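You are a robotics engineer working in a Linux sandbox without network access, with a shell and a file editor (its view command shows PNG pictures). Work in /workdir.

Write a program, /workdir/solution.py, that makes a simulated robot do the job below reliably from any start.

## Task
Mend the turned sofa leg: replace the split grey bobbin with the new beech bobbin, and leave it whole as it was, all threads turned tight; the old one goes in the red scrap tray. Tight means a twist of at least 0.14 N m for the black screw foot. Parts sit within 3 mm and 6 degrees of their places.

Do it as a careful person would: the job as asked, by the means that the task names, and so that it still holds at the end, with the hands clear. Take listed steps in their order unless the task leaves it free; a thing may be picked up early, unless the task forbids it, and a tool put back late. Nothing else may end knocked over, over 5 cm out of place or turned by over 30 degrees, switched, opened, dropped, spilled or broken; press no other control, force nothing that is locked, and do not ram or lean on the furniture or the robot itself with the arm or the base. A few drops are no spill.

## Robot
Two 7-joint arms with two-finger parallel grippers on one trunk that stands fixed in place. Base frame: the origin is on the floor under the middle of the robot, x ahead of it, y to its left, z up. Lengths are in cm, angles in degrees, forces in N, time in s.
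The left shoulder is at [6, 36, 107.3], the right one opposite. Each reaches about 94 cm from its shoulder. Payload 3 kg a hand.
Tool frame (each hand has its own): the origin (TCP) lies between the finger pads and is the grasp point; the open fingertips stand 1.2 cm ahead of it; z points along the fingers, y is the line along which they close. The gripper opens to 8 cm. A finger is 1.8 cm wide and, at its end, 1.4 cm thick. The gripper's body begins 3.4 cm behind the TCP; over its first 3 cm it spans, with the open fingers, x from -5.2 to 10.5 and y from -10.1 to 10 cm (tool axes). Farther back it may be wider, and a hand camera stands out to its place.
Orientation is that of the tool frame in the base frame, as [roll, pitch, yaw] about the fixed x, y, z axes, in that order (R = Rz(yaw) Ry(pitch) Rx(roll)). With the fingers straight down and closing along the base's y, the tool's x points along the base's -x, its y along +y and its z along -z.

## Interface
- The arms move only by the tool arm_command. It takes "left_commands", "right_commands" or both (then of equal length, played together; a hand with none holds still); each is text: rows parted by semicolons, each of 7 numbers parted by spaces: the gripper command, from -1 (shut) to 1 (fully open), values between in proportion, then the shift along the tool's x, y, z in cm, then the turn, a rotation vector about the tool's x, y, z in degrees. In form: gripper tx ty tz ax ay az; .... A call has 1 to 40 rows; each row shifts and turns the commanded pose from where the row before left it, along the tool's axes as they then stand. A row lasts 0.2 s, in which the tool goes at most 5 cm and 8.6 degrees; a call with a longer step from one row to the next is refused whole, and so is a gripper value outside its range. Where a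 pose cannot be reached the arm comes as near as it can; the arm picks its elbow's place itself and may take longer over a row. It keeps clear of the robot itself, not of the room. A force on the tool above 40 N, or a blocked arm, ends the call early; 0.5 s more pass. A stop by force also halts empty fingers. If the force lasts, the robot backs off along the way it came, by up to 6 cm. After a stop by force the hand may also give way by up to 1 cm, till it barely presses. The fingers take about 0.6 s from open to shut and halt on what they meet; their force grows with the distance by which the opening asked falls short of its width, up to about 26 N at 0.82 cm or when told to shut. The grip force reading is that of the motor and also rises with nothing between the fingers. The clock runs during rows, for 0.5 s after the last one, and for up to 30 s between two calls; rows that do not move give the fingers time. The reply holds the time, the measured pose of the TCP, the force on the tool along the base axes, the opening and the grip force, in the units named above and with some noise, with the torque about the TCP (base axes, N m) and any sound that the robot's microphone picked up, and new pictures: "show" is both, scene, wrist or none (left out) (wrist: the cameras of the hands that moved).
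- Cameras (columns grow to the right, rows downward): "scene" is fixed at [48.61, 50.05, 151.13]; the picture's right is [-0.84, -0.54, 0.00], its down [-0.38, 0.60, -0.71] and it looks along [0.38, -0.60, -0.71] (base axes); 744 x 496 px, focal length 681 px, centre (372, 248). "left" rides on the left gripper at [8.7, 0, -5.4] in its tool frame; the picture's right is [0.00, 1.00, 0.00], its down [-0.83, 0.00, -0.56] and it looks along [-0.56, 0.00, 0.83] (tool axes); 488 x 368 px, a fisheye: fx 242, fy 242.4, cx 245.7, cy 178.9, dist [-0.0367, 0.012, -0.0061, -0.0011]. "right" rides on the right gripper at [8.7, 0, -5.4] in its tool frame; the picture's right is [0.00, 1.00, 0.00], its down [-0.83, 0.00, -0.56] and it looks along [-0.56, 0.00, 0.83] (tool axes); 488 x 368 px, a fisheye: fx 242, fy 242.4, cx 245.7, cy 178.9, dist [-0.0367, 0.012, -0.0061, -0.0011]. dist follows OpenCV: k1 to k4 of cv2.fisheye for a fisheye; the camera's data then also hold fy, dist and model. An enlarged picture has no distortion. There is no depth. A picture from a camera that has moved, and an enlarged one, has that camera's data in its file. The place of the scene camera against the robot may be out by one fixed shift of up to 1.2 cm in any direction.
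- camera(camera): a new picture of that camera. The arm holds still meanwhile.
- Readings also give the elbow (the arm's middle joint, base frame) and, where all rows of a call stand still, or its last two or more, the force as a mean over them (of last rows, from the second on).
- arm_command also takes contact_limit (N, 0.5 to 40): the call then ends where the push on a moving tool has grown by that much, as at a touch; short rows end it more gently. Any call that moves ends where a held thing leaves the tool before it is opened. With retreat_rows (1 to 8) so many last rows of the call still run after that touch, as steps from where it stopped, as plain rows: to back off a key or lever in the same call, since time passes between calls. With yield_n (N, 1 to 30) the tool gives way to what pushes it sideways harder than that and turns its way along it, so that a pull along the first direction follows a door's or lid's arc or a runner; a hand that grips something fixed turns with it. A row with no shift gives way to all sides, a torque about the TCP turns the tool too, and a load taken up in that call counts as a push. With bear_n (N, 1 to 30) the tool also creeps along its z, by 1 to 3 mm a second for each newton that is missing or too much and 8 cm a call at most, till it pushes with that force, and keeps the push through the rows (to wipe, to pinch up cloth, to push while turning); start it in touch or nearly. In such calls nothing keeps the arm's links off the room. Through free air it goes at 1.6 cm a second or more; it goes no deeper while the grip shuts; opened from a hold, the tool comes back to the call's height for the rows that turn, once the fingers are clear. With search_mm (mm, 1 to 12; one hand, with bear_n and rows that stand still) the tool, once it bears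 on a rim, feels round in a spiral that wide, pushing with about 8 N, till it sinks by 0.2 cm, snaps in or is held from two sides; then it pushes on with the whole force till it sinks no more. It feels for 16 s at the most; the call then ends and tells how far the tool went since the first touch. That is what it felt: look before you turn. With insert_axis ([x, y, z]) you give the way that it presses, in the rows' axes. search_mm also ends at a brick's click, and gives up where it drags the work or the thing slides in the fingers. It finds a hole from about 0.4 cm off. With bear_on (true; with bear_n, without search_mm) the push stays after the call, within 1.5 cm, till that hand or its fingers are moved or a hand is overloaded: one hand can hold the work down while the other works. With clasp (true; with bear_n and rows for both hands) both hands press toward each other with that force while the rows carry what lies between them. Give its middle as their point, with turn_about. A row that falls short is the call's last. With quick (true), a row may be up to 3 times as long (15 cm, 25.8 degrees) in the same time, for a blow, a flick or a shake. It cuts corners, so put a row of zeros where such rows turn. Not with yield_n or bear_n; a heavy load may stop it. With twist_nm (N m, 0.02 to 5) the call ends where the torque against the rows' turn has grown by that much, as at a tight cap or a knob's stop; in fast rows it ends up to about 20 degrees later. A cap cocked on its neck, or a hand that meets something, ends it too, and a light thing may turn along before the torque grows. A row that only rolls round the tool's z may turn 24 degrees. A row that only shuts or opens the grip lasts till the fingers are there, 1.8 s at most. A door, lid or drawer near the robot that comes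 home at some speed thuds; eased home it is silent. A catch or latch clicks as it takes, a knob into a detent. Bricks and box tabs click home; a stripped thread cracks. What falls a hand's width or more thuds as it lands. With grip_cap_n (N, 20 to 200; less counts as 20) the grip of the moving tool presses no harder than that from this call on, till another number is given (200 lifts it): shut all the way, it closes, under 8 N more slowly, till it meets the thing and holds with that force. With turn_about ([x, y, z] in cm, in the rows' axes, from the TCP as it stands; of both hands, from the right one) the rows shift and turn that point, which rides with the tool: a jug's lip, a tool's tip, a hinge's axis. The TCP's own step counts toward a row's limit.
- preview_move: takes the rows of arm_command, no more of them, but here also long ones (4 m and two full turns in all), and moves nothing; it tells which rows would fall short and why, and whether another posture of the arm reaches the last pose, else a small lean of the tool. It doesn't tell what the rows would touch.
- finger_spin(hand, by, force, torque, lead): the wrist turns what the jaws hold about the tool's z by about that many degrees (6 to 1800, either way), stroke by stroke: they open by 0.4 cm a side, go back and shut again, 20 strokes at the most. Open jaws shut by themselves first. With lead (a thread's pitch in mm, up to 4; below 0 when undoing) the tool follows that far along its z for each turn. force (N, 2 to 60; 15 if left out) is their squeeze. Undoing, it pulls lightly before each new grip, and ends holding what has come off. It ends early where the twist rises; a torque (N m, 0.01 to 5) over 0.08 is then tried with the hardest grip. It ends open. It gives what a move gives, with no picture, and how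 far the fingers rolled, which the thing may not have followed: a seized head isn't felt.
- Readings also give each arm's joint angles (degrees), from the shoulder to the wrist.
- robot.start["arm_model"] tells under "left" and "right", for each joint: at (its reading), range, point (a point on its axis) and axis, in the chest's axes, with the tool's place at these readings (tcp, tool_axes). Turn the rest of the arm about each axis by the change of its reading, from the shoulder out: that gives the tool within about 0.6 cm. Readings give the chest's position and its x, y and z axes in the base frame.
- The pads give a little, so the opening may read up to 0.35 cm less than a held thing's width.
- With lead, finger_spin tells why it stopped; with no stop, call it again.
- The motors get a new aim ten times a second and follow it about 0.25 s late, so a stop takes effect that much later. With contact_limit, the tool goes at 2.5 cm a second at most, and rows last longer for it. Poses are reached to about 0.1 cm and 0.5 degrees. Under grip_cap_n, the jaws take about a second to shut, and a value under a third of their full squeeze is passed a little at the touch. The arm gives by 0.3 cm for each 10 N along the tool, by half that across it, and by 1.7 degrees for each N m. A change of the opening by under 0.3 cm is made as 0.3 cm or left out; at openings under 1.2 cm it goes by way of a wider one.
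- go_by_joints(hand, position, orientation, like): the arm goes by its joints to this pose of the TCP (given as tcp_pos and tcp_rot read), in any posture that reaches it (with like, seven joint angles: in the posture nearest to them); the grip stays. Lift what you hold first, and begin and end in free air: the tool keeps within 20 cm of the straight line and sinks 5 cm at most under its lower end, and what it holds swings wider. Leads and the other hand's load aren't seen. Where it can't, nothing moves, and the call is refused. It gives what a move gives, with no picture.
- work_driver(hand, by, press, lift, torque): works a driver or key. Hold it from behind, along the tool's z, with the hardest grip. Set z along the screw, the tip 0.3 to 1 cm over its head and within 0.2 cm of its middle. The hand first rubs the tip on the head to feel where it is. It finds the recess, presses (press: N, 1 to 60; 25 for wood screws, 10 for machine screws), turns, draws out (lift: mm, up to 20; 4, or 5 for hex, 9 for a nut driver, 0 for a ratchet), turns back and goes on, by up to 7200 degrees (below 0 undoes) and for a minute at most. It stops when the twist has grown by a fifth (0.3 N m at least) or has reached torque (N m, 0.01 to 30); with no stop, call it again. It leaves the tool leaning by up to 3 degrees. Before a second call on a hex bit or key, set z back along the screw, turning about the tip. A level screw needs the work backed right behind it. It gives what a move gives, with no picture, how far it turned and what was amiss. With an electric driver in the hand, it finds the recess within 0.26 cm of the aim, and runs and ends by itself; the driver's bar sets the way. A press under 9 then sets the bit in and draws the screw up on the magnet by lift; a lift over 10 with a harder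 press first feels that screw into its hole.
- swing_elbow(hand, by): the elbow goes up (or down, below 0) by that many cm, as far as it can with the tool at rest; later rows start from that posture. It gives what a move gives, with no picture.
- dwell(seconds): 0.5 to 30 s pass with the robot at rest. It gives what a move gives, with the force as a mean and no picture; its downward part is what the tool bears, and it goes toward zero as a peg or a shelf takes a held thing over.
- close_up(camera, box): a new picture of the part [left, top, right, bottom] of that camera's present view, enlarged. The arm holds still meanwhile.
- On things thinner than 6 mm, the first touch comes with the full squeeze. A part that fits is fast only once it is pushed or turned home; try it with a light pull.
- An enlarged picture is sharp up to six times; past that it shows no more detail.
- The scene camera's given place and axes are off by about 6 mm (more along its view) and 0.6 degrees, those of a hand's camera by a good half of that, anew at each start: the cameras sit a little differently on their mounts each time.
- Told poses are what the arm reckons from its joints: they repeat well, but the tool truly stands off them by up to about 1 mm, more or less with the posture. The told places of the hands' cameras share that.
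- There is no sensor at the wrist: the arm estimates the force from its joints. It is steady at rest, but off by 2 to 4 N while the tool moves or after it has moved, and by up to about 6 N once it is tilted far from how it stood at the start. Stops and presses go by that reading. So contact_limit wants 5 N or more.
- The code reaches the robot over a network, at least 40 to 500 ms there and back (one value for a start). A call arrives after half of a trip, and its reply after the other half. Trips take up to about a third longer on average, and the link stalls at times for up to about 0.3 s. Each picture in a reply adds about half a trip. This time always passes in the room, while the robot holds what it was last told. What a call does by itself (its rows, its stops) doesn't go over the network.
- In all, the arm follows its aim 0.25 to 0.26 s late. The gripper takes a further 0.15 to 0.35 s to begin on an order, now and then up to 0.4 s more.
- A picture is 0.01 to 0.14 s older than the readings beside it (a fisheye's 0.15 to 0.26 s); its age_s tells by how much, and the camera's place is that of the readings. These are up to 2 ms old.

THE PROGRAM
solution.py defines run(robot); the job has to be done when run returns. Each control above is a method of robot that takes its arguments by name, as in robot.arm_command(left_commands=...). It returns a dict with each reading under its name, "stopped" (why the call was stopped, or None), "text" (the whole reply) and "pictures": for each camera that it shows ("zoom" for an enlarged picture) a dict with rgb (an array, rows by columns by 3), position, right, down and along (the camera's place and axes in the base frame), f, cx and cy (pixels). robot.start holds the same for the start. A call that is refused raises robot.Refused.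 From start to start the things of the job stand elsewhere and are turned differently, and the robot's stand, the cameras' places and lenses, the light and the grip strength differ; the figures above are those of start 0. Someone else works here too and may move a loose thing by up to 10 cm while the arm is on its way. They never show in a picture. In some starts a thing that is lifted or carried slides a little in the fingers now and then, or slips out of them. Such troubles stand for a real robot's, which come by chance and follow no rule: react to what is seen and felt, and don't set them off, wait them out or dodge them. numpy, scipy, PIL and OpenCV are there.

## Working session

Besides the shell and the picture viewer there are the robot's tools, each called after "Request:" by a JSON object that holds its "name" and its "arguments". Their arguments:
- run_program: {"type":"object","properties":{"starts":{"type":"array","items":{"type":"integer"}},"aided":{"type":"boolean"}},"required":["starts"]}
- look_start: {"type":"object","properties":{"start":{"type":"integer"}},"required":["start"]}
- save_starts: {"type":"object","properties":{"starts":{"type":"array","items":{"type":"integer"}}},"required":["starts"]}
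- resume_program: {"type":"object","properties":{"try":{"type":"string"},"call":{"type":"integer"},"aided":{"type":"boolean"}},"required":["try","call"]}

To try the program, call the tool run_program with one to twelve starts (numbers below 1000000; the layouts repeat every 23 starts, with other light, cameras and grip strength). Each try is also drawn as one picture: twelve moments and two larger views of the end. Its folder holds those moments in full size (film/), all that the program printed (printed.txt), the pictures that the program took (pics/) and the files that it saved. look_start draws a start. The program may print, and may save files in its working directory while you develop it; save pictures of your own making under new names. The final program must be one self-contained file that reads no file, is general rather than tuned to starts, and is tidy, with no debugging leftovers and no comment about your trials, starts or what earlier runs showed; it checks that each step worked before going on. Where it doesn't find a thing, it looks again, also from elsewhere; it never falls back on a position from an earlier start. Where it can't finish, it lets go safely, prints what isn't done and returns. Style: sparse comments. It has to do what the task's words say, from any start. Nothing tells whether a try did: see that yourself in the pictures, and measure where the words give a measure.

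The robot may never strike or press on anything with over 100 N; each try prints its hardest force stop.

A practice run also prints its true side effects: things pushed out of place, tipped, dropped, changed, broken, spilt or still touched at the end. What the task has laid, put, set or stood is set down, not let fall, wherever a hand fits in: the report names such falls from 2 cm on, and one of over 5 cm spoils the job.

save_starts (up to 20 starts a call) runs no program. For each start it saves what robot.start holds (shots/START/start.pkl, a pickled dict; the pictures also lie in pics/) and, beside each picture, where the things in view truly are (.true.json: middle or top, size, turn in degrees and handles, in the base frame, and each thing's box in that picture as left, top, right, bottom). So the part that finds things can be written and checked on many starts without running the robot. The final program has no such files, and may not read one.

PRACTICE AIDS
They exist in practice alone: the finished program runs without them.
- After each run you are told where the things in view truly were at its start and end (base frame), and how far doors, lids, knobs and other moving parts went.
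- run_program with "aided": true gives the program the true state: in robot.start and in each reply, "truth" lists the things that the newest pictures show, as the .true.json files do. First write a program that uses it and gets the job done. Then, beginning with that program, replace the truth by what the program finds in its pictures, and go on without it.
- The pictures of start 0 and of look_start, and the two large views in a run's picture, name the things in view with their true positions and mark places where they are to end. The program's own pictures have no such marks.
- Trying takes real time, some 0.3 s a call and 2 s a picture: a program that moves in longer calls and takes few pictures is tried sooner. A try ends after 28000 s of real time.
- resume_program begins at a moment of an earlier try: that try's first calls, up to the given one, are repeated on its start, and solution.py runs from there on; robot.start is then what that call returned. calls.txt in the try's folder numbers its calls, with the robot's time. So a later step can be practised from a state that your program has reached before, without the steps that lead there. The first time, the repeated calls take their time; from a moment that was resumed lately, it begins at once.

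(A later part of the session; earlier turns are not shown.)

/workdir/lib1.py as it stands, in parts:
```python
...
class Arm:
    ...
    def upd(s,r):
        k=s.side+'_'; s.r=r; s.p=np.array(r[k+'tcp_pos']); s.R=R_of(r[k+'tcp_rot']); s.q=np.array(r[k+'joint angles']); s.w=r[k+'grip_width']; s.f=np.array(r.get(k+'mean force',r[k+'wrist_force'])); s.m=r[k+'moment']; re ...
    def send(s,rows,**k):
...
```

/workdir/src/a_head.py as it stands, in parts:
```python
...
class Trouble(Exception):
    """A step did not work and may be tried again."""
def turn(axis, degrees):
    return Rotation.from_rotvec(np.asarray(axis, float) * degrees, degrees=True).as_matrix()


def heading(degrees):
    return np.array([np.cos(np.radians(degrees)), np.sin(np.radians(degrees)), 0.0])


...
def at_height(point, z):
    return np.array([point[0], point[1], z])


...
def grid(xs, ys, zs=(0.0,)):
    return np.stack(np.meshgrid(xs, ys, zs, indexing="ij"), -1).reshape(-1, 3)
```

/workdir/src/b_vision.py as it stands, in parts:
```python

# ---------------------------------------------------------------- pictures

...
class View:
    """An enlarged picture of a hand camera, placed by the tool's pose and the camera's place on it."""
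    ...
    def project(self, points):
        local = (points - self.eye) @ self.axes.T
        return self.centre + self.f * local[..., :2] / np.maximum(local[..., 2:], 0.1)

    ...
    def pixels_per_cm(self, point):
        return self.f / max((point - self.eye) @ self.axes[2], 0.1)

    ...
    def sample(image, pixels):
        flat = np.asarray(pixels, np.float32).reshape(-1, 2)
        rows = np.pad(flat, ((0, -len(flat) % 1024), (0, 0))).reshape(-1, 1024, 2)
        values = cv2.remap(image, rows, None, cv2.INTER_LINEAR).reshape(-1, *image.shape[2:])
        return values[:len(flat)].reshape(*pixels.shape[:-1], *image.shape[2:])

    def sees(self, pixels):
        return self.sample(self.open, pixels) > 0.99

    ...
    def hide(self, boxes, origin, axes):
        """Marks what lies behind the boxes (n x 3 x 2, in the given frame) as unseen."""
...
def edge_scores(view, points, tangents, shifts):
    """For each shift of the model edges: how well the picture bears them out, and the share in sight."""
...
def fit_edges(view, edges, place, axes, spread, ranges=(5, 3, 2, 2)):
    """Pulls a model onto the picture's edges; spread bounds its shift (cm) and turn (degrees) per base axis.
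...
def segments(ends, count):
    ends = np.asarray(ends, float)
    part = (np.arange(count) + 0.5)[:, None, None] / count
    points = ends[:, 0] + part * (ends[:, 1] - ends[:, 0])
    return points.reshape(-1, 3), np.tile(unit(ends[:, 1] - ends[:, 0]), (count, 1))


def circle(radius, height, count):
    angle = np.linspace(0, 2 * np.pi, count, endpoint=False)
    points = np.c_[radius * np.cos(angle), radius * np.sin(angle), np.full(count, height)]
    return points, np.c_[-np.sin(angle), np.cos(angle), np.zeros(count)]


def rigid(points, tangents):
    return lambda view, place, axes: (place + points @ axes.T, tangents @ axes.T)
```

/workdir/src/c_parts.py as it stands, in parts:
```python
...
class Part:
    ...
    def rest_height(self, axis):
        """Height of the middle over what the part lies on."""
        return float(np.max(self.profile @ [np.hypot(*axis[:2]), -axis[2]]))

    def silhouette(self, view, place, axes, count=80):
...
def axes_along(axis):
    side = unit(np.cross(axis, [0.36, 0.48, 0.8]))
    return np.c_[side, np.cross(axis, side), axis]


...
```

View /workdir/my/a.png

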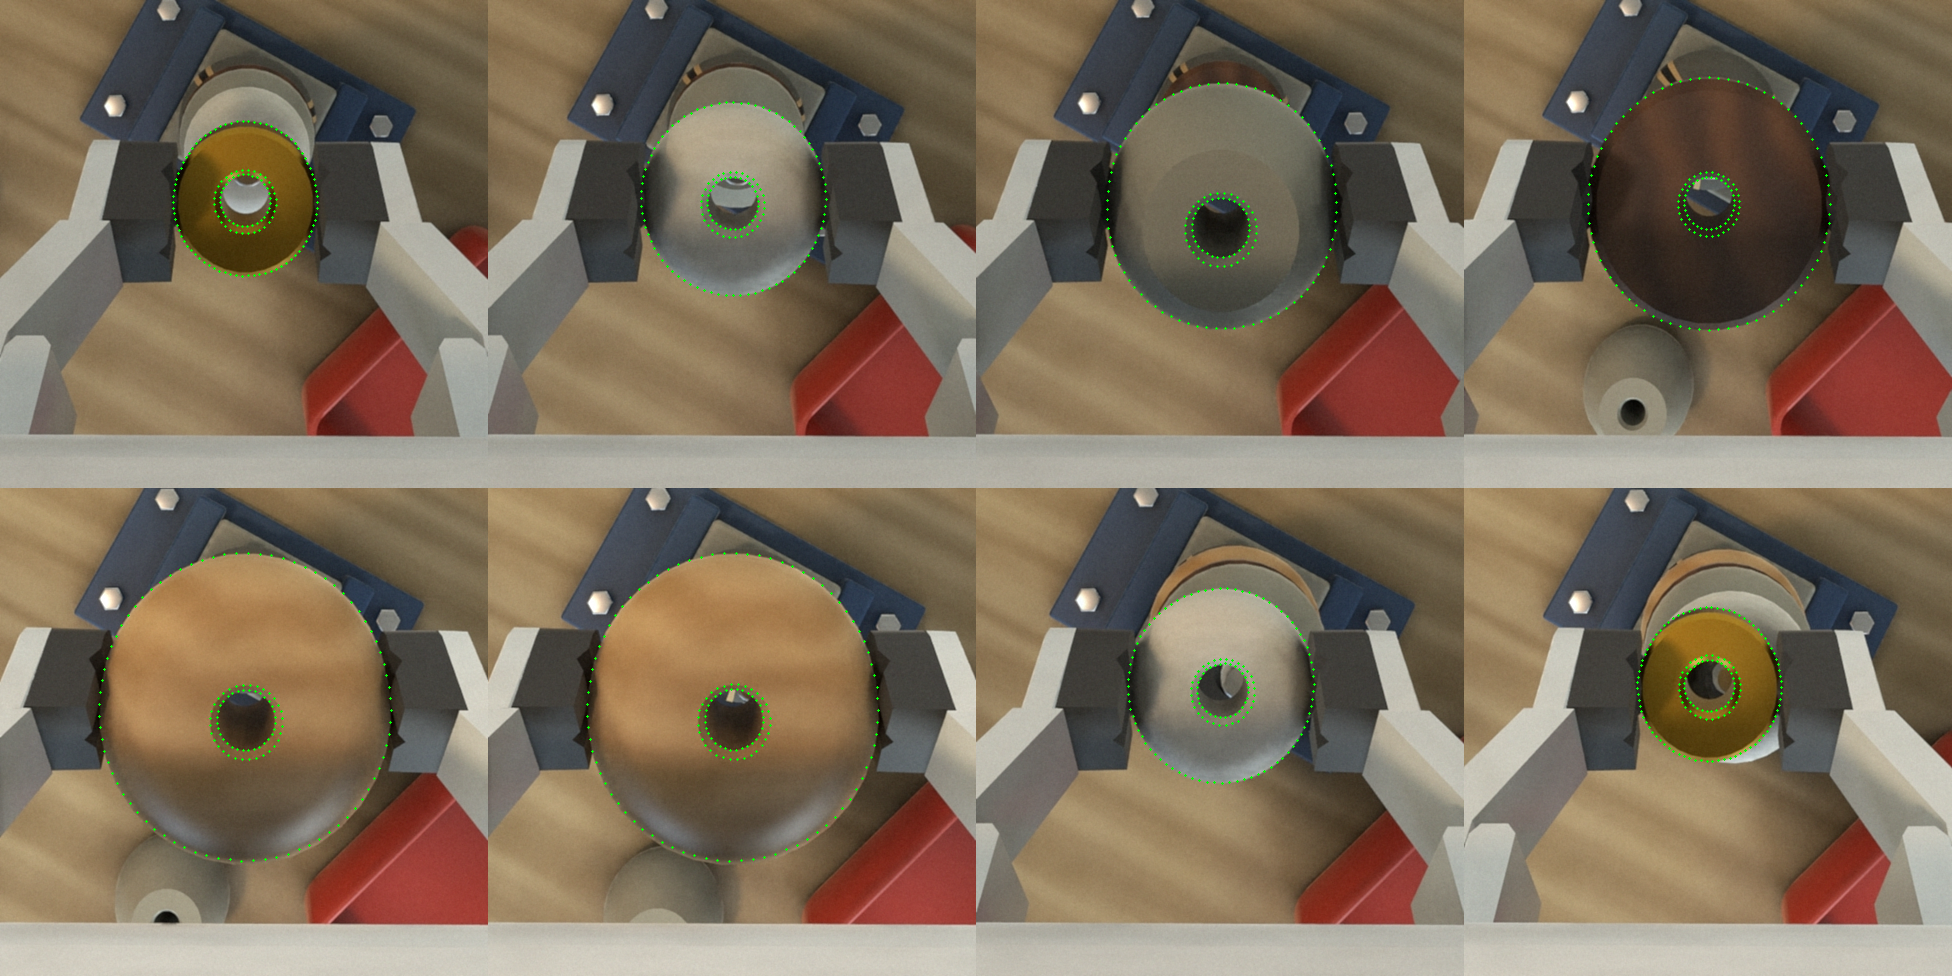

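```bash
cd /workdir; cat > src/d_bench.py <<'E'


# ---------------------------------------------------------------- the hand and what it must keep clear of

FINGER_BOXES = np.array([[-0.9, 0.9, 0, 1.45, -0.6, 1.2], [-1.0, 1.0, 0.3, 2.1, -1.4, -0.6],
                         [-1.05, 1.05, 0.3, 2.65, -3.4, -1.4]]).reshape(-1, 3, 2)
BODY_BOXES = np.array([[-1.95, 1.95, -10.2, 10.2, -10.5, -3.4], [-2.5, 2.5, -8, 8, -10.5, -6],
                       [-3.15, 3.15, -4, 4, -11, -8.5], [-2.6, 2.6, -10.5, 10.5, -15, -10],
                       [-5.2, -2, -2, 2, -8.4, -4.5], [-4.4, 4.4, -3, 3, -25, -10.8], [-3, 3, -4.4, 4.4, -25, -10.8],
                       [7.7, 11.5, -1.3, 1.3, -8.5, -5], [2, 8, -0.6, 0.6, -10.2, -7.6]]).reshape(-1, 3, 2)


def box_skins(boxes, spacing):
    skins = []
    for box in boxes:
        points = grid(*(np.linspace(a, b, int((b - a) / spacing) + 2) for a, b in box))
        skins.append(points[np.isclose(points[..., None], box).any((1, 2))])
    return np.vstack(skins)


FINGER_SKIN, BODY_SKIN = box_skins(FINGER_BOXES, 0.7), box_skins(BODY_BOXES, 1.0)


def finger_boxes(opening):
    one = FINGER_BOXES + np.array([0, opening / 2, 0])[:, None]
    return np.vstack([one, np.sort(one * np.array([1, -1, 1])[:, None])])


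@dataclass(eq=False)
class Pose:
    """The camera's side of the hand faces the azimuth; the fingers lean that way by tilt, and sideways by roll."""
    tcp: np.ndarray
    az: float
    tilt: float = 0.0
    roll: float = 0.0

    @property
    def axes(self):
        ahead = heading(self.az)
        left = np.cross(UP, ahead)
        return turn(ahead, self.roll) @ turn(left, -self.tilt) @ np.c_[ahead, -left, -UP]

    def moved(self, shift):
        return replace(self, tcp=self.tcp + shift)

    def toward(self, other, part):
        mine, theirs = (np.r_[p.tcp, p.az, p.tilt, p.roll] for p in (self, other))
        mix = mine + part * (theirs - mine)
        return Pose(mix[:3], *mix[3:])

    def steps_to(self, other, stride):
        swing = np.linalg.norm([other.az - self.az, other.tilt - self.tilt]) + abs(other.roll - self.roll)
        count = int(np.ceil(max(np.linalg.norm(other.tcp - self.tcp) / stride, swing / 8, 1e-6)))
        return [self.toward(other, (k + 1) / count) for k in range(count)]

    def fingers(self, opening):
        one = FINGER_SKIN + [0, opening / 2, 0]
        return self.tcp + np.vstack([one, one * [1, -1, 1]]) @ self.axes.T

    def body(self):
        return self.tcp + BODY_SKIN @ self.axes.T

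    def hand(self, opening):
        return np.vstack([self.fingers(opening), self.body()])


def block(centre, top, half=(0, 0), yaw=0.0, radius=0.0):
    return [centre[0], centre[1], np.radians(yaw), half[0], half[1], radius, top]


def part_block(part, centre, axis):
    flat = abs(axis[2]) > 0.95
    radius = part.radius if flat else np.linalg.norm(part.profile, axis=1).max()
    return block(centre, centre[2] + part.rest_height(-axis), radius=radius)


def gaps(points, blocks):
    """Level distance from each point to each block."""
    dx, dy = points[:, :1] - blocks[:, 0], points[:, 1:2] - blocks[:, 1]
    cos, sin = np.cos(blocks[:, 2]), np.sin(blocks[:, 2])
    u, v = abs(dx * cos + dy * sin) - blocks[:, 3], abs(dy * cos - dx * sin) - blocks[:, 4]
    return np.hypot(np.maximum(u, 0), np.maximum(v, 0)) + np.minimum(np.maximum(u, v), 0) - blocks[:, 5]


def clearance(points, blocks):
    points = points[points[:, 2] < blocks[:, 6].max() + 3]
    return float(np.maximum(gaps(points, blocks), points[:, 2:] - blocks[:, 6]).min(initial=3))


def lift_needed(points, blocks, margin):
    tops = np.where(gaps(points, blocks) < margin, blocks[:, 6], TABLE).max(1)
    return float((tops + margin - points[:, 2]).max())


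class Bench:
    """What is known of the table. Its edges, the leaflet and the sample book lie fixed about the bolted leg."""

    def __init__(self, parts):
        self.parts = parts
        self.leg, self.leg_yaw, self.tray, self.tray_yaw = None, 0.0, None, 0.0

    def inside(self, points):
        """How far points lie inside the free table top."""
        x, y = np.moveaxis((points - self.leg)[..., :2], -1, 0)
        return np.min([x + 24.5, 12.5 - x, y + 22, 24.5 - y], 0)

    def floor(self, point):
        if self.tray is not None and abs((point - self.tray) @ turn(UP, self.tray_yaw))[:2].max() < TRAY_HALF:
            return TRAY_FLOOR
        return 73.5 if (abs((point - self.leg) @ turn(UP, self.leg_yaw))[:2] < [3.3, 5.8]).all() else TABLE

    def blocks(self, without=()):
        leg = self.leg
        rows = [block(leg, 73.8, (3.3, 5.8), self.leg_yaw), block(leg, STACK_BASE, (2.9, 3.8), self.leg_yaw),
                block(leg, ROD_TOP, radius=ROD_RADIUS),
                block(leg + [0, 44.5, 0], 75.0, (25, 20)), block(leg + [0, 53, 0], 79.0, (25, 20))]
        rows += [block(leg + [32 + 1.07 * k, 0, 0], TABLE + 1.5 * (k + 1), (20, 70)) for k in range(9)]
        rows.append(block(leg + [41.7, 0, 0], 90, (20, 70)))
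        if self.tray is not None:
            rows += [block(self.tray + (TRAY_HALF - 0.15) * heading(yaw), TRAY_RIM, (0.15, TRAY_HALF), yaw)
                     for yaw in self.tray_yaw + np.arange(0, 360, 90)]
        rows += [part_block(p, p.centre, p.axis) for p in self.parts
                 if p.where in ("leg", "table", "tray") and p.centre is not None and p not in without]
        return np.array(rows)

    def leg_boxes(self):
        """The rod and what is on it, as boxes that block the view."""
        sizes = [(ROD_RADIUS, STACK_BASE, ROD_TOP)] + [
            (p.radius, p.centre[2] - p.height / 2, p.centre[2] + p.height / 2) for p in self.parts if p.where == "leg"]
        return np.array([[[-r, r], [-r, r], [low, high]] for r, low, high in sizes])
E
cat > src/e_find.py <<'E'


# ---------------------------------------------------------------- finding things

SIDEWAYS = [heading(a) for a in range(0, 360, 15)]


def plan_view(view, centre, radius, height, cell=0.2):
    """The picture laid onto a level plane: the cells' places, their colours, and which are in sight."""
    ticks = np.arange(-radius, radius, cell)
    places = (at_height(centre, height) + grid(ticks, ticks)).reshape(len(ticks), -1, 3)
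    pixels = view.project(places)
    return places, view.sample(cv2.blur(view.rgb, (3, 3)), pixels), view.sees(pixels)


def table_colour(view):
    rgb = view.rgb[::4, ::4][view.open[::4, ::4] > 0] + 1
    warmth, redness = np.log(rgb[:, 0] / rgb[:, 2]), np.log(rgb[:, 0] / rgb[:, 1])
    wood = (warmth > 0.2) & (warmth < 1.1) & (redness < 0.55) & (rgb[:, 1] > 30)
    return np.median(rgb[wood] if wood.sum() > 50 else rgb, 0)


def blobs(places, mask, bridge):
    """The patches of a mask on a plan view, largest first: centre, yaw of the short side, sides, area."""
    cell = places[1, 0, 0] - places[0, 0, 0]
    mask = cv2.morphologyEx(mask.astype(np.uint8), cv2.MORPH_OPEN, np.ones((3, 3)))
    count, labels = cv2.connectedComponents(cv2.dilate(mask, np.ones((bridge, bridge))))
    found = []
    for label in range(1, count):
        points = places[(labels == label) & (mask > 0)]
        centre, sides, yaw = cv2.minAreaRect(points[:, :2].astype(np.float32))
        found.append((np.r_[centre, 0], yaw + 90 * (sides[0] > sides[1]), sorted(sides), len(points) * cell ** 2))
    return sorted(found, key=lambda blob: -blob[3])


def square_edges(half_x, half_y, count):
    corners = np.array([[1, 1, 0], [-1, 1, 0], [-1, -1, 0], [1, -1, 0]]) * [half_x, half_y, 0]
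    after = np.roll(corners, -1, 0)
    return segments(np.stack([corners + 0.1 * (after - corners), after - 0.1 * (after - corners)], 1), count)


def best_shift(view, edges, place, axes, shifts):
    scores = edge_scores(view, *edges(view, place, axes), shifts)[0]
    return scores.max(), place + shifts[scores.argmax()]


def level_shifts(view, place, radius):
    ticks = np.arange(-radius, radius, 1.3 / view.pixels_per_cm(place))
    return grid(ticks, ticks)


def fit_oblong(view, edges, centre, yaw, radius):
    shifts = level_shifts(view, centre, radius)
    tries = [(*best_shift(view, edges, centre, turn(UP, a), shifts), a) for a in yaw + np.arange(-9, 10, 3)]
    _, centre, yaw = max(tries, key=lambda t: t[0])
    centre, axes, share = fit_edges(view, edges, centre, turn(UP, yaw), [0.5, 0.5, 0.05, 0, 0, 3])
    return centre, np.degrees(np.arctan2(axes[1, 0], axes[0, 0])), share


def find_plate(view, centre, radius):
    """The blue base plate: its middle and yaw, or None."""
    places, rgb, seen = plan_view(view, centre, radius, 73.5)
    tint = (rgb + 1) / table_colour(view)
    blue = seen & (tint[..., 2] > 2.1 * tint[..., 0])
    fits = [fit_oblong(view, rigid(*square_edges(3.3, 5.8, 16)), at_height(middle, 73.5), yaw, 2.0)
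            for middle, yaw, sides, area in blobs(places, blue, 9)
            if area > 12 and 4.5 < sides[0] < 9 and 9 < sides[1] < 14.5 and np.hypot(*middle[:2]) < 90]
    fits = sorted((f for f in fits if f[2] > 0.45), key=lambda f: f[0][0])
    return (at_height(fits[0][0], 0), fits[0][1]) if fits else None


def find_tray(view, bench, centre, radius):
    """The red tray: its middle and yaw, or None."""
    places, rgb, seen = plan_view(view, centre, radius, TRAY_RIM - 0.5)
    tint = (rgb + 1) / table_colour(view)
    red = seen & (tint[..., 0] > 1.7 * tint[..., 1]) & (bench.inside(places) > -2)
    for middle, yaw, sides, area in blobs(places, red, 5)[:1]:
        if area > 35 and sides[1] > 8.5:
            edges = rigid(*map(np.vstack, zip(*(square_edges(h, h, 16) for h in (TRAY_HALF, TRAY_HALF - 0.3)))))
            middle, yaw, share = fit_oblong(view, edges, at_height(middle, TRAY_RIM), yaw, 2.5)
            inner = abs((places - middle) @ turn(UP, yaw))[..., :2].max(-1) < TRAY_HALF + 1.3
            if share > 0.35 and (red & inner).sum() > 0.85 * red.sum():
                return at_height(middle, 0), yaw
    return None


def colour_mismatch(view, part, place, axes):
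    """How unlike the part's colour the picture is inside its outline; 1 is as far as light and shade take it."""
    rim = part.silhouette(view, place, axes, 24)[0]
    pixels = view.project(np.vstack([place + k * (rim - place) for k in (0.6, 0.72, 0.84)]))
    seen = view.sees(pixels)
    if seen.mean() < 0.4:
        return np.inf
    off = np.log((np.median(view.sample(view.rgb, pixels[seen]), 0) + 1) / table_colour(view) / part.colour)
    return float(np.hypot(np.linalg.norm(off - off.mean()) / 0.3, off.mean() / 0.6))


@dataclass
class Sighting:
    centre: np.ndarray
    axis: np.ndarray
    share: float
    mismatch: float

    @property
    def merit(self):
        return self.share - 0.15 * self.mismatch


def judge(view, part, place, axis, spread):
    place, axes, share = fit_edges(view, part.edges, place, axes_along(axis), spread)
    return Sighting(place, axes[:, 2], share, colour_mismatch(view, part, place, axes))


def convincing(sightings, share=0.6):
    good = [s for s in sightings if s.share > share and s.mismatch < 1]
    return max(good, key=lambda s: s.merit, default=None)


def sight_near(view, part, centre, axes_to_try, radius, spread):
    """The part within a small radius of where it is thought to be, or None."""
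    shifts = level_shifts(view, centre, radius)
    floor = centre[2] - part.rest_height(part.axis)
    starts = [(*best_shift(view, part.edges, at_height(centre, floor + part.rest_height(a)), axes_along(a), shifts), a)
              for a in axes_to_try]
    starts.sort(key=lambda s: -s[0])
    return convincing([judge(view, part, place, axis, spread) for _, place, axis in starts[:4]])


def sight_anywhere(view, part, bench, centre, radius, axes_to_try):
    """The part lying anywhere on the table within the radius, or None."""
    busy = sum(np.linalg.norm(s, axis=-1) ** 2 for s in view.slopes) > 0.025 ** 2
    window = int(2.3 * part.radius * view.pixels_per_cm(at_height(centre, TABLE)))
    busy = cv2.boxFilter(busy * view.open, -1, (window, window), normalize=False) / window
    others = np.array([part_block(p, p.centre, p.axis) for p in bench.parts if p is not part
                       and p.where in ("table", "tray") and p.centre is not None] + [block(bench.leg, 0, radius=1)])
    ticks, starts = np.arange(-radius + 3, radius, 6.0), []
    for tile in at_height(centre, TABLE + 1) + grid(ticks, ticks):
        shifts = level_shifts(view, tile, 3)
        shifts = shifts[(view.sample(busy, view.project(tile + shifts)) > 3) & (bench.inside(tile + shifts) > -3)
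                        & (gaps(tile + shifts, others).min(1) > 0.3)]
        for axis in axes_to_try if len(shifts) else ():
            place = at_height(tile, TABLE + part.rest_height(axis))
            points, tangents = part.edges(view, place, axes_along(axis))
            scores = edge_scores(view, points[::2], tangents[::2], shifts)[0]
            starts.append((scores.max(), place + shifts[scores.argmax()], axis))
    starts.sort(key=lambda s: -s[0])
    return convincing([judge(view, part, place, axis, [0.3, 0.3, 0.2, 2, 2, 4]) for _, place, axis in starts[:40]])


def sight_in_hand(view, part, offset, axis):
    """The held part, allowing that it has slid or swung between the pads, or None."""
    place, tool = view.tcp + view.tool @ offset, view.tool
    shifts = grid(np.arange(-1, 1.01, 0.04), [0], np.arange(-1, 1.01, 0.08)) @ np.c_[
        view.axes[1], tool[:, 1], view.axes[2]].T
    starts = []
    for swing in range(-24, 25, 4):
        leaning = turn(tool[:, 1], swing) @ tool @ axis
        starts.append((*best_shift(view, part.edges, place, axes_along(leaning), shifts), leaning))
    starts.sort(key=lambda s: -s[0])
    found = [judge(view, part, place, leaning, [0.3, 0.3, 0.3, 3, 3, 3]) for _, place, leaning in starts[:4]]
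    return max((s for s in found if s.share > 0.55), key=lambda s: s.share, default=None)


def find_rod_tip(view, guess, radius):
    edges = rigid(*map(np.vstack, zip(circle(ROD_RADIUS - 0.08, 0, 32), circle(ROD_RADIUS, -0.08, 32))))
    tip = at_height(guess, ROD_TOP)
    tip = best_shift(view, edges, tip, np.eye(3), level_shifts(view, tip, radius))[1]
    tip, _, share = fit_edges(view, edges, tip, np.eye(3), [0.2, 0.2, 0, 0, 0, 0], (2, 2))
    return at_height(tip, 0) if share > 0.5 else None
E
cat > src/f_arm.py <<'E'


# ---------------------------------------------------------------- one arm

class Arm:
    REACH, WRIST_BACK, WRIST_ASIDE, UPPER_ARM, FOREARM = 71.9, 20.7, 8.8, 32.66, 39.28

    def __init__(self, robot, side):
        self.robot, self.side, self.sign = robot, side, 1 if side == "left" else -1
        self.shoulder = np.array([6.0, 36.0 * self.sign, 107.3])
        self.lens = robot.start["pictures"][side]
        self.mount, self.calibrated = NOMINAL_MOUNT, False
        self.held, self.offset, self.held_axis = None, None, None
        self.rod = None
        self.read(robot.start)
        self.opening = min(self.width, 8.0)
        self.adopt_reading()
        self.home = Pose(np.array([44.0, 38.0 * self.sign, 106.0]), 100.0 * self.sign)

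    def read(self, reply):
        def reading(name):
            return np.array(reply[f"{self.side}_{name}"], float)

        self.tcp, self.width, self.joints = reading("tcp_pos"), float(reading("grip_width")), reading("joint angles")
        self.axes = Rotation.from_euler("xyz", reading("tcp_rot"), degrees=True).as_matrix()
        self.stopped = reply.get("stopped")

    def adopt_reading(self):
        """Takes the measured pose as the commanded one."""
        x, y, z = self.axes.T
        az = np.degrees(np.arctan2(*np.cross(y, z)[1::-1]))
        middle = self.outward(self.tcp) + self.sign * (180 + self.joints[6])
        az += 360 * round((middle - az) / 360)
        self.pose = Pose(self.tcp, az, np.degrees(np.arcsin(z @ heading(az))), -np.degrees(np.arcsin(y[2])))
        self.aim = (self.tcp, self.axes)

    def outward(self, point):
        return float(np.degrees(np.arctan2(*(point - self.shoulder)[1::-1])))

    def slack(self, pose):
        """How far a pose is from the limits of the arm's stretch, wrist bend and wrist roll, in cm or the like."""
        axes = pose.axes
        v = (pose.tcp - self.shoulder) @ axes - [0, 0, self.WRIST_BACK]
        aside = np.hypot(v[0], v[1]) - self.WRIST_ASIDE
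        span = np.hypot(aside, v[2])
        cosine = (span ** 2 + self.FOREARM ** 2 - self.UPPER_ARM ** 2) / (2 * span * self.FOREARM)
        bend = np.degrees(np.arctan2(aside, v[2]) - np.arccos(min(cosine, 1))) - 12.1
        roll = self.sign * np.degrees(np.arctan2(v[1], v[0]))
        roll += 360 * round((self.sign * (pose.az - self.outward(pose.tcp)) - roll) / 360)
        return min(self.REACH - span, (bend + 33) / 4, (roll + 29) / 6, (299 - roll) / 6)

    def send(self, rows, **options):
        for first in range(0, len(rows), 40):
            text = "; ".join(" ".join(f"{v:.4f}" for v in row) for row in rows[first:first + 40])
            self.read(self.robot.arm_command(**{f"{self.side}_commands": text}, **options))
            if self.stopped:
                self.adopt_reading()
                break
        if self.held and self.opening == 0 and self.width < 0.6 * min(2 * self.held.radius, self.held.height) + 0.3:
            part, self.held = self.held, None
            part.where, part.centre = "lost", self.tcp
            raise Trouble(f"the {part.name} slipped out of the fingers")
        return not self.stopped

    def row(self, shift=(0, 0, 0), spin=(0, 0, 0)):
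        return [np.clip(self.opening / 4 - 1, -1, 1), *shift, *spin]

    def rows_through(self, poses, stride):
        rows = []
        for goal in poses:
            for pose in self.pose.steps_to(goal, stride):
                (tcp, axes), new_axes = self.aim, pose.axes
                spin = Rotation.from_matrix(axes.T @ new_axes).as_rotvec(degrees=True)
                count = int(np.linalg.norm(spin) / 8.5) + 1
                for k in range(count):
                    turned = axes @ turn(spin, k / count)
                    rows.append(self.row((pose.tcp - tcp) @ turned / count, spin / count))
                self.aim = (pose.tcp, new_axes)
            self.pose = goal
        return rows

    def go(self, *poses, stride=3.0, rest=0, **options):
        """Moves through the poses; False if the move was stopped."""
        return self.send(self.rows_through(poses, stride) + [self.row()] * rest, **options)

    def must_go(self, *poses, **options):
        if not self.go(*poses, **options) or np.linalg.norm(self.tcp - poses[-1].tcp) > 1.0:
            self.adopt_reading()
            raise Trouble(f"the {self.side} arm did not get where it should")

    def settle(self, pose, tolerance=0.05):
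        """Brings the measured place onto the pose."""
        for _ in range(4):
            error = pose.tcp - self.tcp
            if np.linalg.norm(error * [1, 1, 0.5]) < tolerance:
                break
            self.must_go(self.pose.moved(np.clip(0.9 * error, -0.3, 0.3)), rest=1)

    def lower(self, height, stride=0.5, limit=6):
        """Goes straight down until a touch; returns how far above the height it stopped."""
        for _ in range(3):
            before = self.tcp[2]
            if self.go(self.pose.moved((height - self.tcp[2]) * UP), stride=stride, contact_limit=limit):
                return 0.0
            if before - self.tcp[2] < 0.25 or self.tcp[2] - height < 0.3:
                break
            self.go(self.pose.moved(0.1 * UP), rest=1)
        return max(self.tcp[2] - height, 0.0)

    def jaw_row(self, opening):
        self.opening = opening
        return [self.row()]

    def jaws(self, opening):
        self.send(self.jaw_row(opening))

    def twist_rows(self, degrees):
        """Rows that turn an upright hand anticlockwise as seen from above."""
        count = int(abs(degrees) / 23.9) + 1
        self.pose = replace(self.pose, az=self.pose.az + degrees)
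        self.aim = (self.aim[0], self.aim[1] @ turn(UP, -degrees))
        return [self.row(spin=(0, 0, -degrees / count))] * count

    def load_points(self, pose):
        if not self.held:
            return np.zeros((0, 3))
        skin = np.vstack([self.held.skin[::3], self.held.skin[::5] * [0.3, 0.3, 1]])
        return pose.tcp + (self.offset + skin @ axes_along(self.held_axis).T) @ pose.axes.T

    def look(self, centre, radius, hide_hand=True):
        """An enlarged picture of a ball of space."""
        local = (centre - self.tcp - self.axes @ self.mount[0]) @ (self.mount[1] @ self.axes.T).T
        aside = np.hypot(*local[:2]) + 1e-9
        middle = [self.lens["cx"], self.lens["cy"]] + self.lens["f"] * np.arctan2(aside, local[2]) * local[:2] / aside
        half = self.lens["f"] * np.arctan2(radius, np.linalg.norm(local))
        size = np.array(self.lens["rgb"].shape[1::-1])
        middle = np.clip(middle, 20, size - 20)
        box = np.r_[np.maximum(middle - half, 0), np.minimum(middle + half, size)].round().astype(int).tolist()
        view = View(self.robot.close_up(camera=self.side, box=box)["pictures"]["zoom"], self.tcp, self.mount)
        if hide_hand:
            view.hide(np.vstack([finger_boxes(self.width), BODY_BOXES[:1]]), view.tcp, view.tool)
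        return view
E
```

```text
(no output)
```

```bash
cd /workdir && ls && wc -l src/* && cat src/a_head.py src/b_vision.py src/c_parts.py
```

```text
dev.py
ex1.py
ex10.py
ex2.py
ex3.py
ex4.py
ex5.py
ex6.py
ex7.py
ex8.py
ex9.py
kin0.py
lay.py
lib0.py
lib1.py
m.py
mont.py
my
pics
runs
shots
solution.py
src
start0
summ.py
t1.py
t2.py
t3.py
t4.py
t5.py
v1.py
v2.py
v3.py
v4.py
v5.py
v6.py
v7.py
v8.py
vis0.py
   43 src/a_head.py
  121 src/b_vision.py
   84 src/c_parts.py
  130 src/d_bench.py
  170 src/e_find.py
  142 src/f_arm.py
  690 total
"""Mends the turned sofa leg: takes it apart, swaps the split bobbin for the new one and rebuilds it."""
from dataclasses import dataclass, field, replace

import cv2
import numpy as np
from scipy.spatial.transform import Rotation

UP = np.array([0.0, 0.0, 1.0])
TABLE = 73.0
TRAY_FLOOR, TRAY_RIM, TRAY_HALF = 73.4, 75.8, 5.0
STACK_BASE, ROD_TOP, ROD_RADIUS = 74.8, 84.1, 0.4


class Trouble(Exception):
    """A step did not work and may be tried again."""


def turn(axis, degrees):
    return Rotation.from_rotvec(np.asarray(axis, float) * degrees, degrees=True).as_matrix()


def heading(degrees):
    return np.array([np.cos(np.radians(degrees)), np.sin(np.radians(degrees)), 0.0])


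def unit(v):
    return v / (np.linalg.norm(v, axis=-1, keepdims=True) + 1e-12)


def angle_between(a, b):
    return np.degrees(np.arccos(np.clip(unit(a) @ unit(b), -1, 1)))


def at_height(point, z):
    return np.array([point[0], point[1], z])


def apart(a, b):
    return float(np.hypot(a[0] - b[0], a[1] - b[1]))


def grid(xs, ys, zs=(0.0,)):
    return np.stack(np.meshgrid(xs, ys, zs, indexing="ij"), -1).reshape(-1, 3)


# ---------------------------------------------------------------- pictures

CAMERA_AXES = np.array([[0.0, 1.0, 0.0], [-0.8272, 0.0, -0.5619], [-0.5619, 0.0, 0.8272]])
NOMINAL_MOUNT = (np.array([8.7, 0.0, -5.4]), CAMERA_AXES)


class View:
    """An enlarged picture of a hand camera, placed by the tool's pose and the camera's place on it."""

    def __init__(self, picture, tcp, mount):
        self.tcp, self.tool = tcp, np.array([picture["right"], picture["down"], picture["along"]]).T @ CAMERA_AXES
        self.eye, self.axes = tcp + self.tool @ mount[0], mount[1] @ self.tool.T
        self.f, self.centre = picture["f"], np.array([picture["cx"], picture["cy"]]) - 0.5
        self.rgb = np.asarray(picture["rgb"], np.float32)
        self.size = np.array(self.rgb.shape[1::-1])
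        tone = cv2.GaussianBlur(np.log(self.rgb + 30), (0, 0), 0.9)
        self.slopes = [cv2.Sobel(tone, cv2.CV_32F, *d, ksize=3) / 8 for d in ((1, 0), (0, 1))]
        self.open = np.ones(self.rgb.shape[:2], np.float32)

    def project(self, points):
        local = (points - self.eye) @ self.axes.T
        return self.centre + self.f * local[..., :2] / np.maximum(local[..., 2:], 0.1)

    def rays(self, pixels):
        flat = (pixels - self.centre) / self.f
        return np.concatenate([flat, np.ones_like(flat[..., :1])], -1) @ self.axes

    def pixels_per_cm(self, point):
        return self.f / max((point - self.eye) @ self.axes[2], 0.1)

    @staticmethod
    def sample(image, pixels):
        flat = np.asarray(pixels, np.float32).reshape(-1, 2)
        rows = np.pad(flat, ((0, -len(flat) % 1024), (0, 0))).reshape(-1, 1024, 2)
        values = cv2.remap(image, rows, None, cv2.INTER_LINEAR).reshape(-1, *image.shape[2:])
        return values[:len(flat)].reshape(*pixels.shape[:-1], *image.shape[2:])

    def sees(self, pixels):
        return self.sample(self.open, pixels) > 0.99

    def contrast(self, pixels, normals):
        """The colour step across each normal, less what runs along the edge."""
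        dx, dy = (self.sample(s, pixels) for s in self.slopes)
        nx, ny = normals[..., :1], normals[..., 1:]
        across = np.linalg.norm(dx * nx + dy * ny, axis=-1)
        return np.maximum(across - np.linalg.norm(dy * nx - dx * ny, axis=-1), 0)

    def edge_normals(self, points, tangents):
        pixels = self.project(points)
        along = unit(self.project(points + 0.01 * tangents) - pixels)
        return pixels, np.stack([along[..., 1], -along[..., 0]], -1)

    def hide(self, boxes, origin, axes):
        """Marks what lies behind the boxes (n x 3 x 2, in the given frame) as unseen."""
        pixels = (grid(np.arange(0, self.size[0], 4), np.arange(0, self.size[1], 4))[:, :2] + 1.5)
        ways = (self.rays(pixels) @ axes)[:, None, :, None]
        reach = (boxes - ((self.eye - origin) @ axes)[:, None]) / np.where(abs(ways) < 1e-9, 1e-9, ways)
        enter, leave = reach.min(-1).max(-1), reach.max(-1).min(-1)
        hit = ((enter < leave) & (enter > 0)).any(1).reshape(-1, len(np.arange(0, self.size[1], 4))).T
        self.open *= 1 - cv2.resize(hit.astype(np.float32), tuple(self.size), interpolation=cv2.INTER_NEAREST)


def edge_scores(view, points, tangents, shifts):
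    """For each shift of the model edges: how well the picture bears them out, and the share in sight."""
    normals = view.edge_normals(points, tangents)[1]
    pixels = view.project(points + shifts[:, None])
    seen = view.sees(pixels)
    strength = view.contrast(pixels, normals)
    return (seen * strength / (strength + 0.02)).sum(1) / (seen.sum(1) + 0.15 * len(points)), seen.mean(1)


def fit_edges(view, edges, place, axes, spread, ranges=(5, 3, 2, 2)):
    """Pulls a model onto the picture's edges; spread bounds its shift (cm) and turn (degrees) per base axis.

    Returns the place, the axes and the share of the visible model edges that were found.
    """
    scale = np.r_[spread[:3], np.radians(spread[3:])]
    total, share = np.zeros(6), 0.0
    for limit in ranges:
        points, tangents = edges(view, place, axes)
        pixels, normals = view.edge_normals(points, tangents)
        steps = np.arange(-limit - 1, limit + 1.01, 0.5)
        profile = view.contrast(pixels[:, None] + steps[:, None] * normals[:, None], normals[:, None])
        peaks = (profile[:, 1:-1] >= profile[:, :-2]) & (profile[:, 1:-1] > profile[:, 2:])
        best = 1 + np.argmax(peaks * np.sqrt(profile[:, 1:-1]) * np.exp(-(steps[1:-1] / limit) ** 2), 1)
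        rows = np.arange(len(best))
        before, peak, after = (profile[rows, best + k] for k in (-1, 0, 1))
        miss = steps[best] + np.clip(0.25 * (after - before) / (2 * peak - before - after + 1e-9), -0.5, 0.5)
        seen = view.sees(pixels)
        trust = seen * peaks[rows, best - 1] * np.clip(peak / 0.02 - 0.2, 0, 1)
        pull = np.stack([((view.project(points + 0.01 * e) - pixels) * normals).sum(1) for e in np.eye(3)], 1) / 0.01
        design = np.c_[pull, np.cross(points - place, pull)] * scale
        step = np.zeros(6)
        for _ in range(6):
            weight = trust / (1 + ((miss - design @ step) / (0.4 * limit)) ** 2) ** 2
            step = np.linalg.solve(design.T @ (design * weight[:, None]) + np.eye(6),
                                   design.T @ (weight * miss) - total)
        total += step
        share = float(((abs(miss - design @ step) < 1.3) * (trust > 0.4)).sum() / max(seen.sum(), 0.4 * len(seen)))
        place = place + step[:3] * scale[:3]
        axes = Rotation.from_rotvec(step[3:] * scale[3:]).as_matrix() @ axes
    return place, axes, share


def segments(ends, count):
    ends = np.asarray(ends, float)
    part = (np.arange(count) + 0.5)[:, None, None] / count
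    points = ends[:, 0] + part * (ends[:, 1] - ends[:, 0])
    return points.reshape(-1, 3), np.tile(unit(ends[:, 1] - ends[:, 0]), (count, 1))


def circle(radius, height, count):
    angle = np.linspace(0, 2 * np.pi, count, endpoint=False)
    points = np.c_[radius * np.cos(angle), radius * np.sin(angle), np.full(count, height)]
    return points, np.c_[-np.sin(angle), np.cos(angle), np.zeros(count)]


def rigid(points, tangents):
    return lambda view, place, axes: (place + points @ axes.T, tangents @ axes.T)


# ---------------------------------------------------------------- the things of the job

@dataclass(eq=False)
class Part:
    """A turned part: its outline as (radius, height) pairs, and its colour as a multiple of the table's."""
    name: str
    outline: tuple
    colour: tuple
    bored: bool = True
    reversible: bool = True
    centre: np.ndarray = None
    axis: np.ndarray = field(default_factory=UP.copy)
    where: str = "leg"

    def __post_init__(self):
        profile = np.array(self.outline, float)
        self.radius, self.height = profile.max(0)
        self.profile = profile - [0, self.height / 2]
        self.skin = np.vstack([circle(r, z, 40)[0] for r, z in self.profile])

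    def rest_height(self, axis):
        """Height of the middle over what the part lies on."""
        return float(np.max(self.profile @ [np.hypot(*axis[:2]), -axis[2]]))

    def silhouette(self, view, place, axes, count=80):
        skin = place + self.skin @ axes.T
        pixels = view.project(skin)
        loop = cv2.convexHull(pixels.astype(np.float32), returnPoints=False)[:, 0]
        loop = np.r_[loop, loop[0]]
        run = np.r_[0, np.cumsum(np.linalg.norm(np.diff(pixels[loop], axis=0), axis=1))]
        stops = np.linspace(0, run[-1], count, endpoint=False)
        points = np.stack([np.interp(stops, run, skin[loop, k]) for k in range(3)], 1)
        return points, unit(np.roll(points, -1, 0) - np.roll(points, 1, 0))

    def bore(self, view, place, axes, count=32):
        """The two rims of the bore's mouth on the face that is turned to the camera."""
        facing = unit(view.eye - place) @ axes[:, 2]
        if abs(facing) < 0.6 or (facing > 0 and not self.bored):
            return np.zeros((0, 3)), np.zeros((0, 3))
        rims = [circle(r, np.sign(facing) * (self.height / 2 - sunk), count) for r, sunk in ((0.45, 0.1), (0.55, 0))]
        return rigid(*map(np.vstack, zip(*rims)))(view, place, axes)

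    def edges(self, view, place, axes):
        return tuple(map(np.vstack, zip(self.silhouette(view, place, axes), self.bore(view, place, axes))))


def leg_parts():
    """The new bobbin, and the leg's parts from the bottom up."""
    def mirrored(half, height):
        return tuple(half) + tuple((r, height - z) for r, z in reversed(half) if z < height / 2)

    bobbin = mirrored([(1.75, 0), (2.15, 0.36), (2.41, 0.77), (2.5, 1.25)], 2.5)
    baluster = ((1.55, 0), (1.95, 0.4), (2.1, 0.9), (1.99, 1.5), (1.68, 2.1), (1.25, 2.6))
    return Part("new bobbin", bobbin, (1.25, 1.15, 1.05), where="table"), [
        Part("split bobbin", bobbin, (0.55, 0.65, 0.85)),
        Part("collar", mirrored([(2.0, 0), (2.2, 0.2)], 1.0), (0.55, 0.45, 0.5)),
        Part("baluster", baluster, (0.9, 1.1, 1.35), reversible=False),
        Part("bead", mirrored([(1.2, 0), (1.5, 0.17), (1.65, 0.37), (1.7, 0.6)], 1.2), (1.25, 1.55, 2.0)),
        Part("ferrule", mirrored([(1.2, 0), (1.3, 0.1)], 1.0), (1.0, 0.9, 0.25)),
        Part("foot", mirrored([(1.2, 0), (1.57, 0.3)], 1.8), (0.28, 0.34, 0.45), bored=False, reversible=False)]


def axes_along(axis):
    side = unit(np.cross(axis, [0.36, 0.48, 0.8]))
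    return np.c_[side, np.cross(axis, side), axis]


def pad_edges(opening):
    ends = np.array([[(0.87, 0.1, 0.95), (0.87, 0.8, 0.95)], [(0.87, 0.93, 0.78), (0.87, 0.94, -0.47)],
                     [(0.7, 0.81, -0.56), (-0.75, 0.81, -0.56)], [(-0.87, 0.15, -0.56), (-0.87, 0.7, -0.56)]])
    ends[..., 1] += opening / 2
    return segments(np.vstack([ends, ends * [1, -1, 1]]), 10)


def camera_mount(view, opening):
    """Where the camera truly sits on the hand, from where it sees the finger pads."""
    edges = rigid(*pad_edges(opening))
    flat = np.arange(-0.9, 0.91, 0.05)
    shifts = grid(flat, flat, np.arange(-1.2, 1.21, 0.15)) @ view.axes
    best = shifts[np.argmax(edge_scores(view, *edges(view, view.tcp, view.tool), shifts)[0])]
    place, axes, share = fit_edges(view, edges, view.tcp + best, view.tool, [1, 1, 1, 0, 0, 0.5])
    return ((view.eye - place) @ axes, view.axes @ axes), share
```

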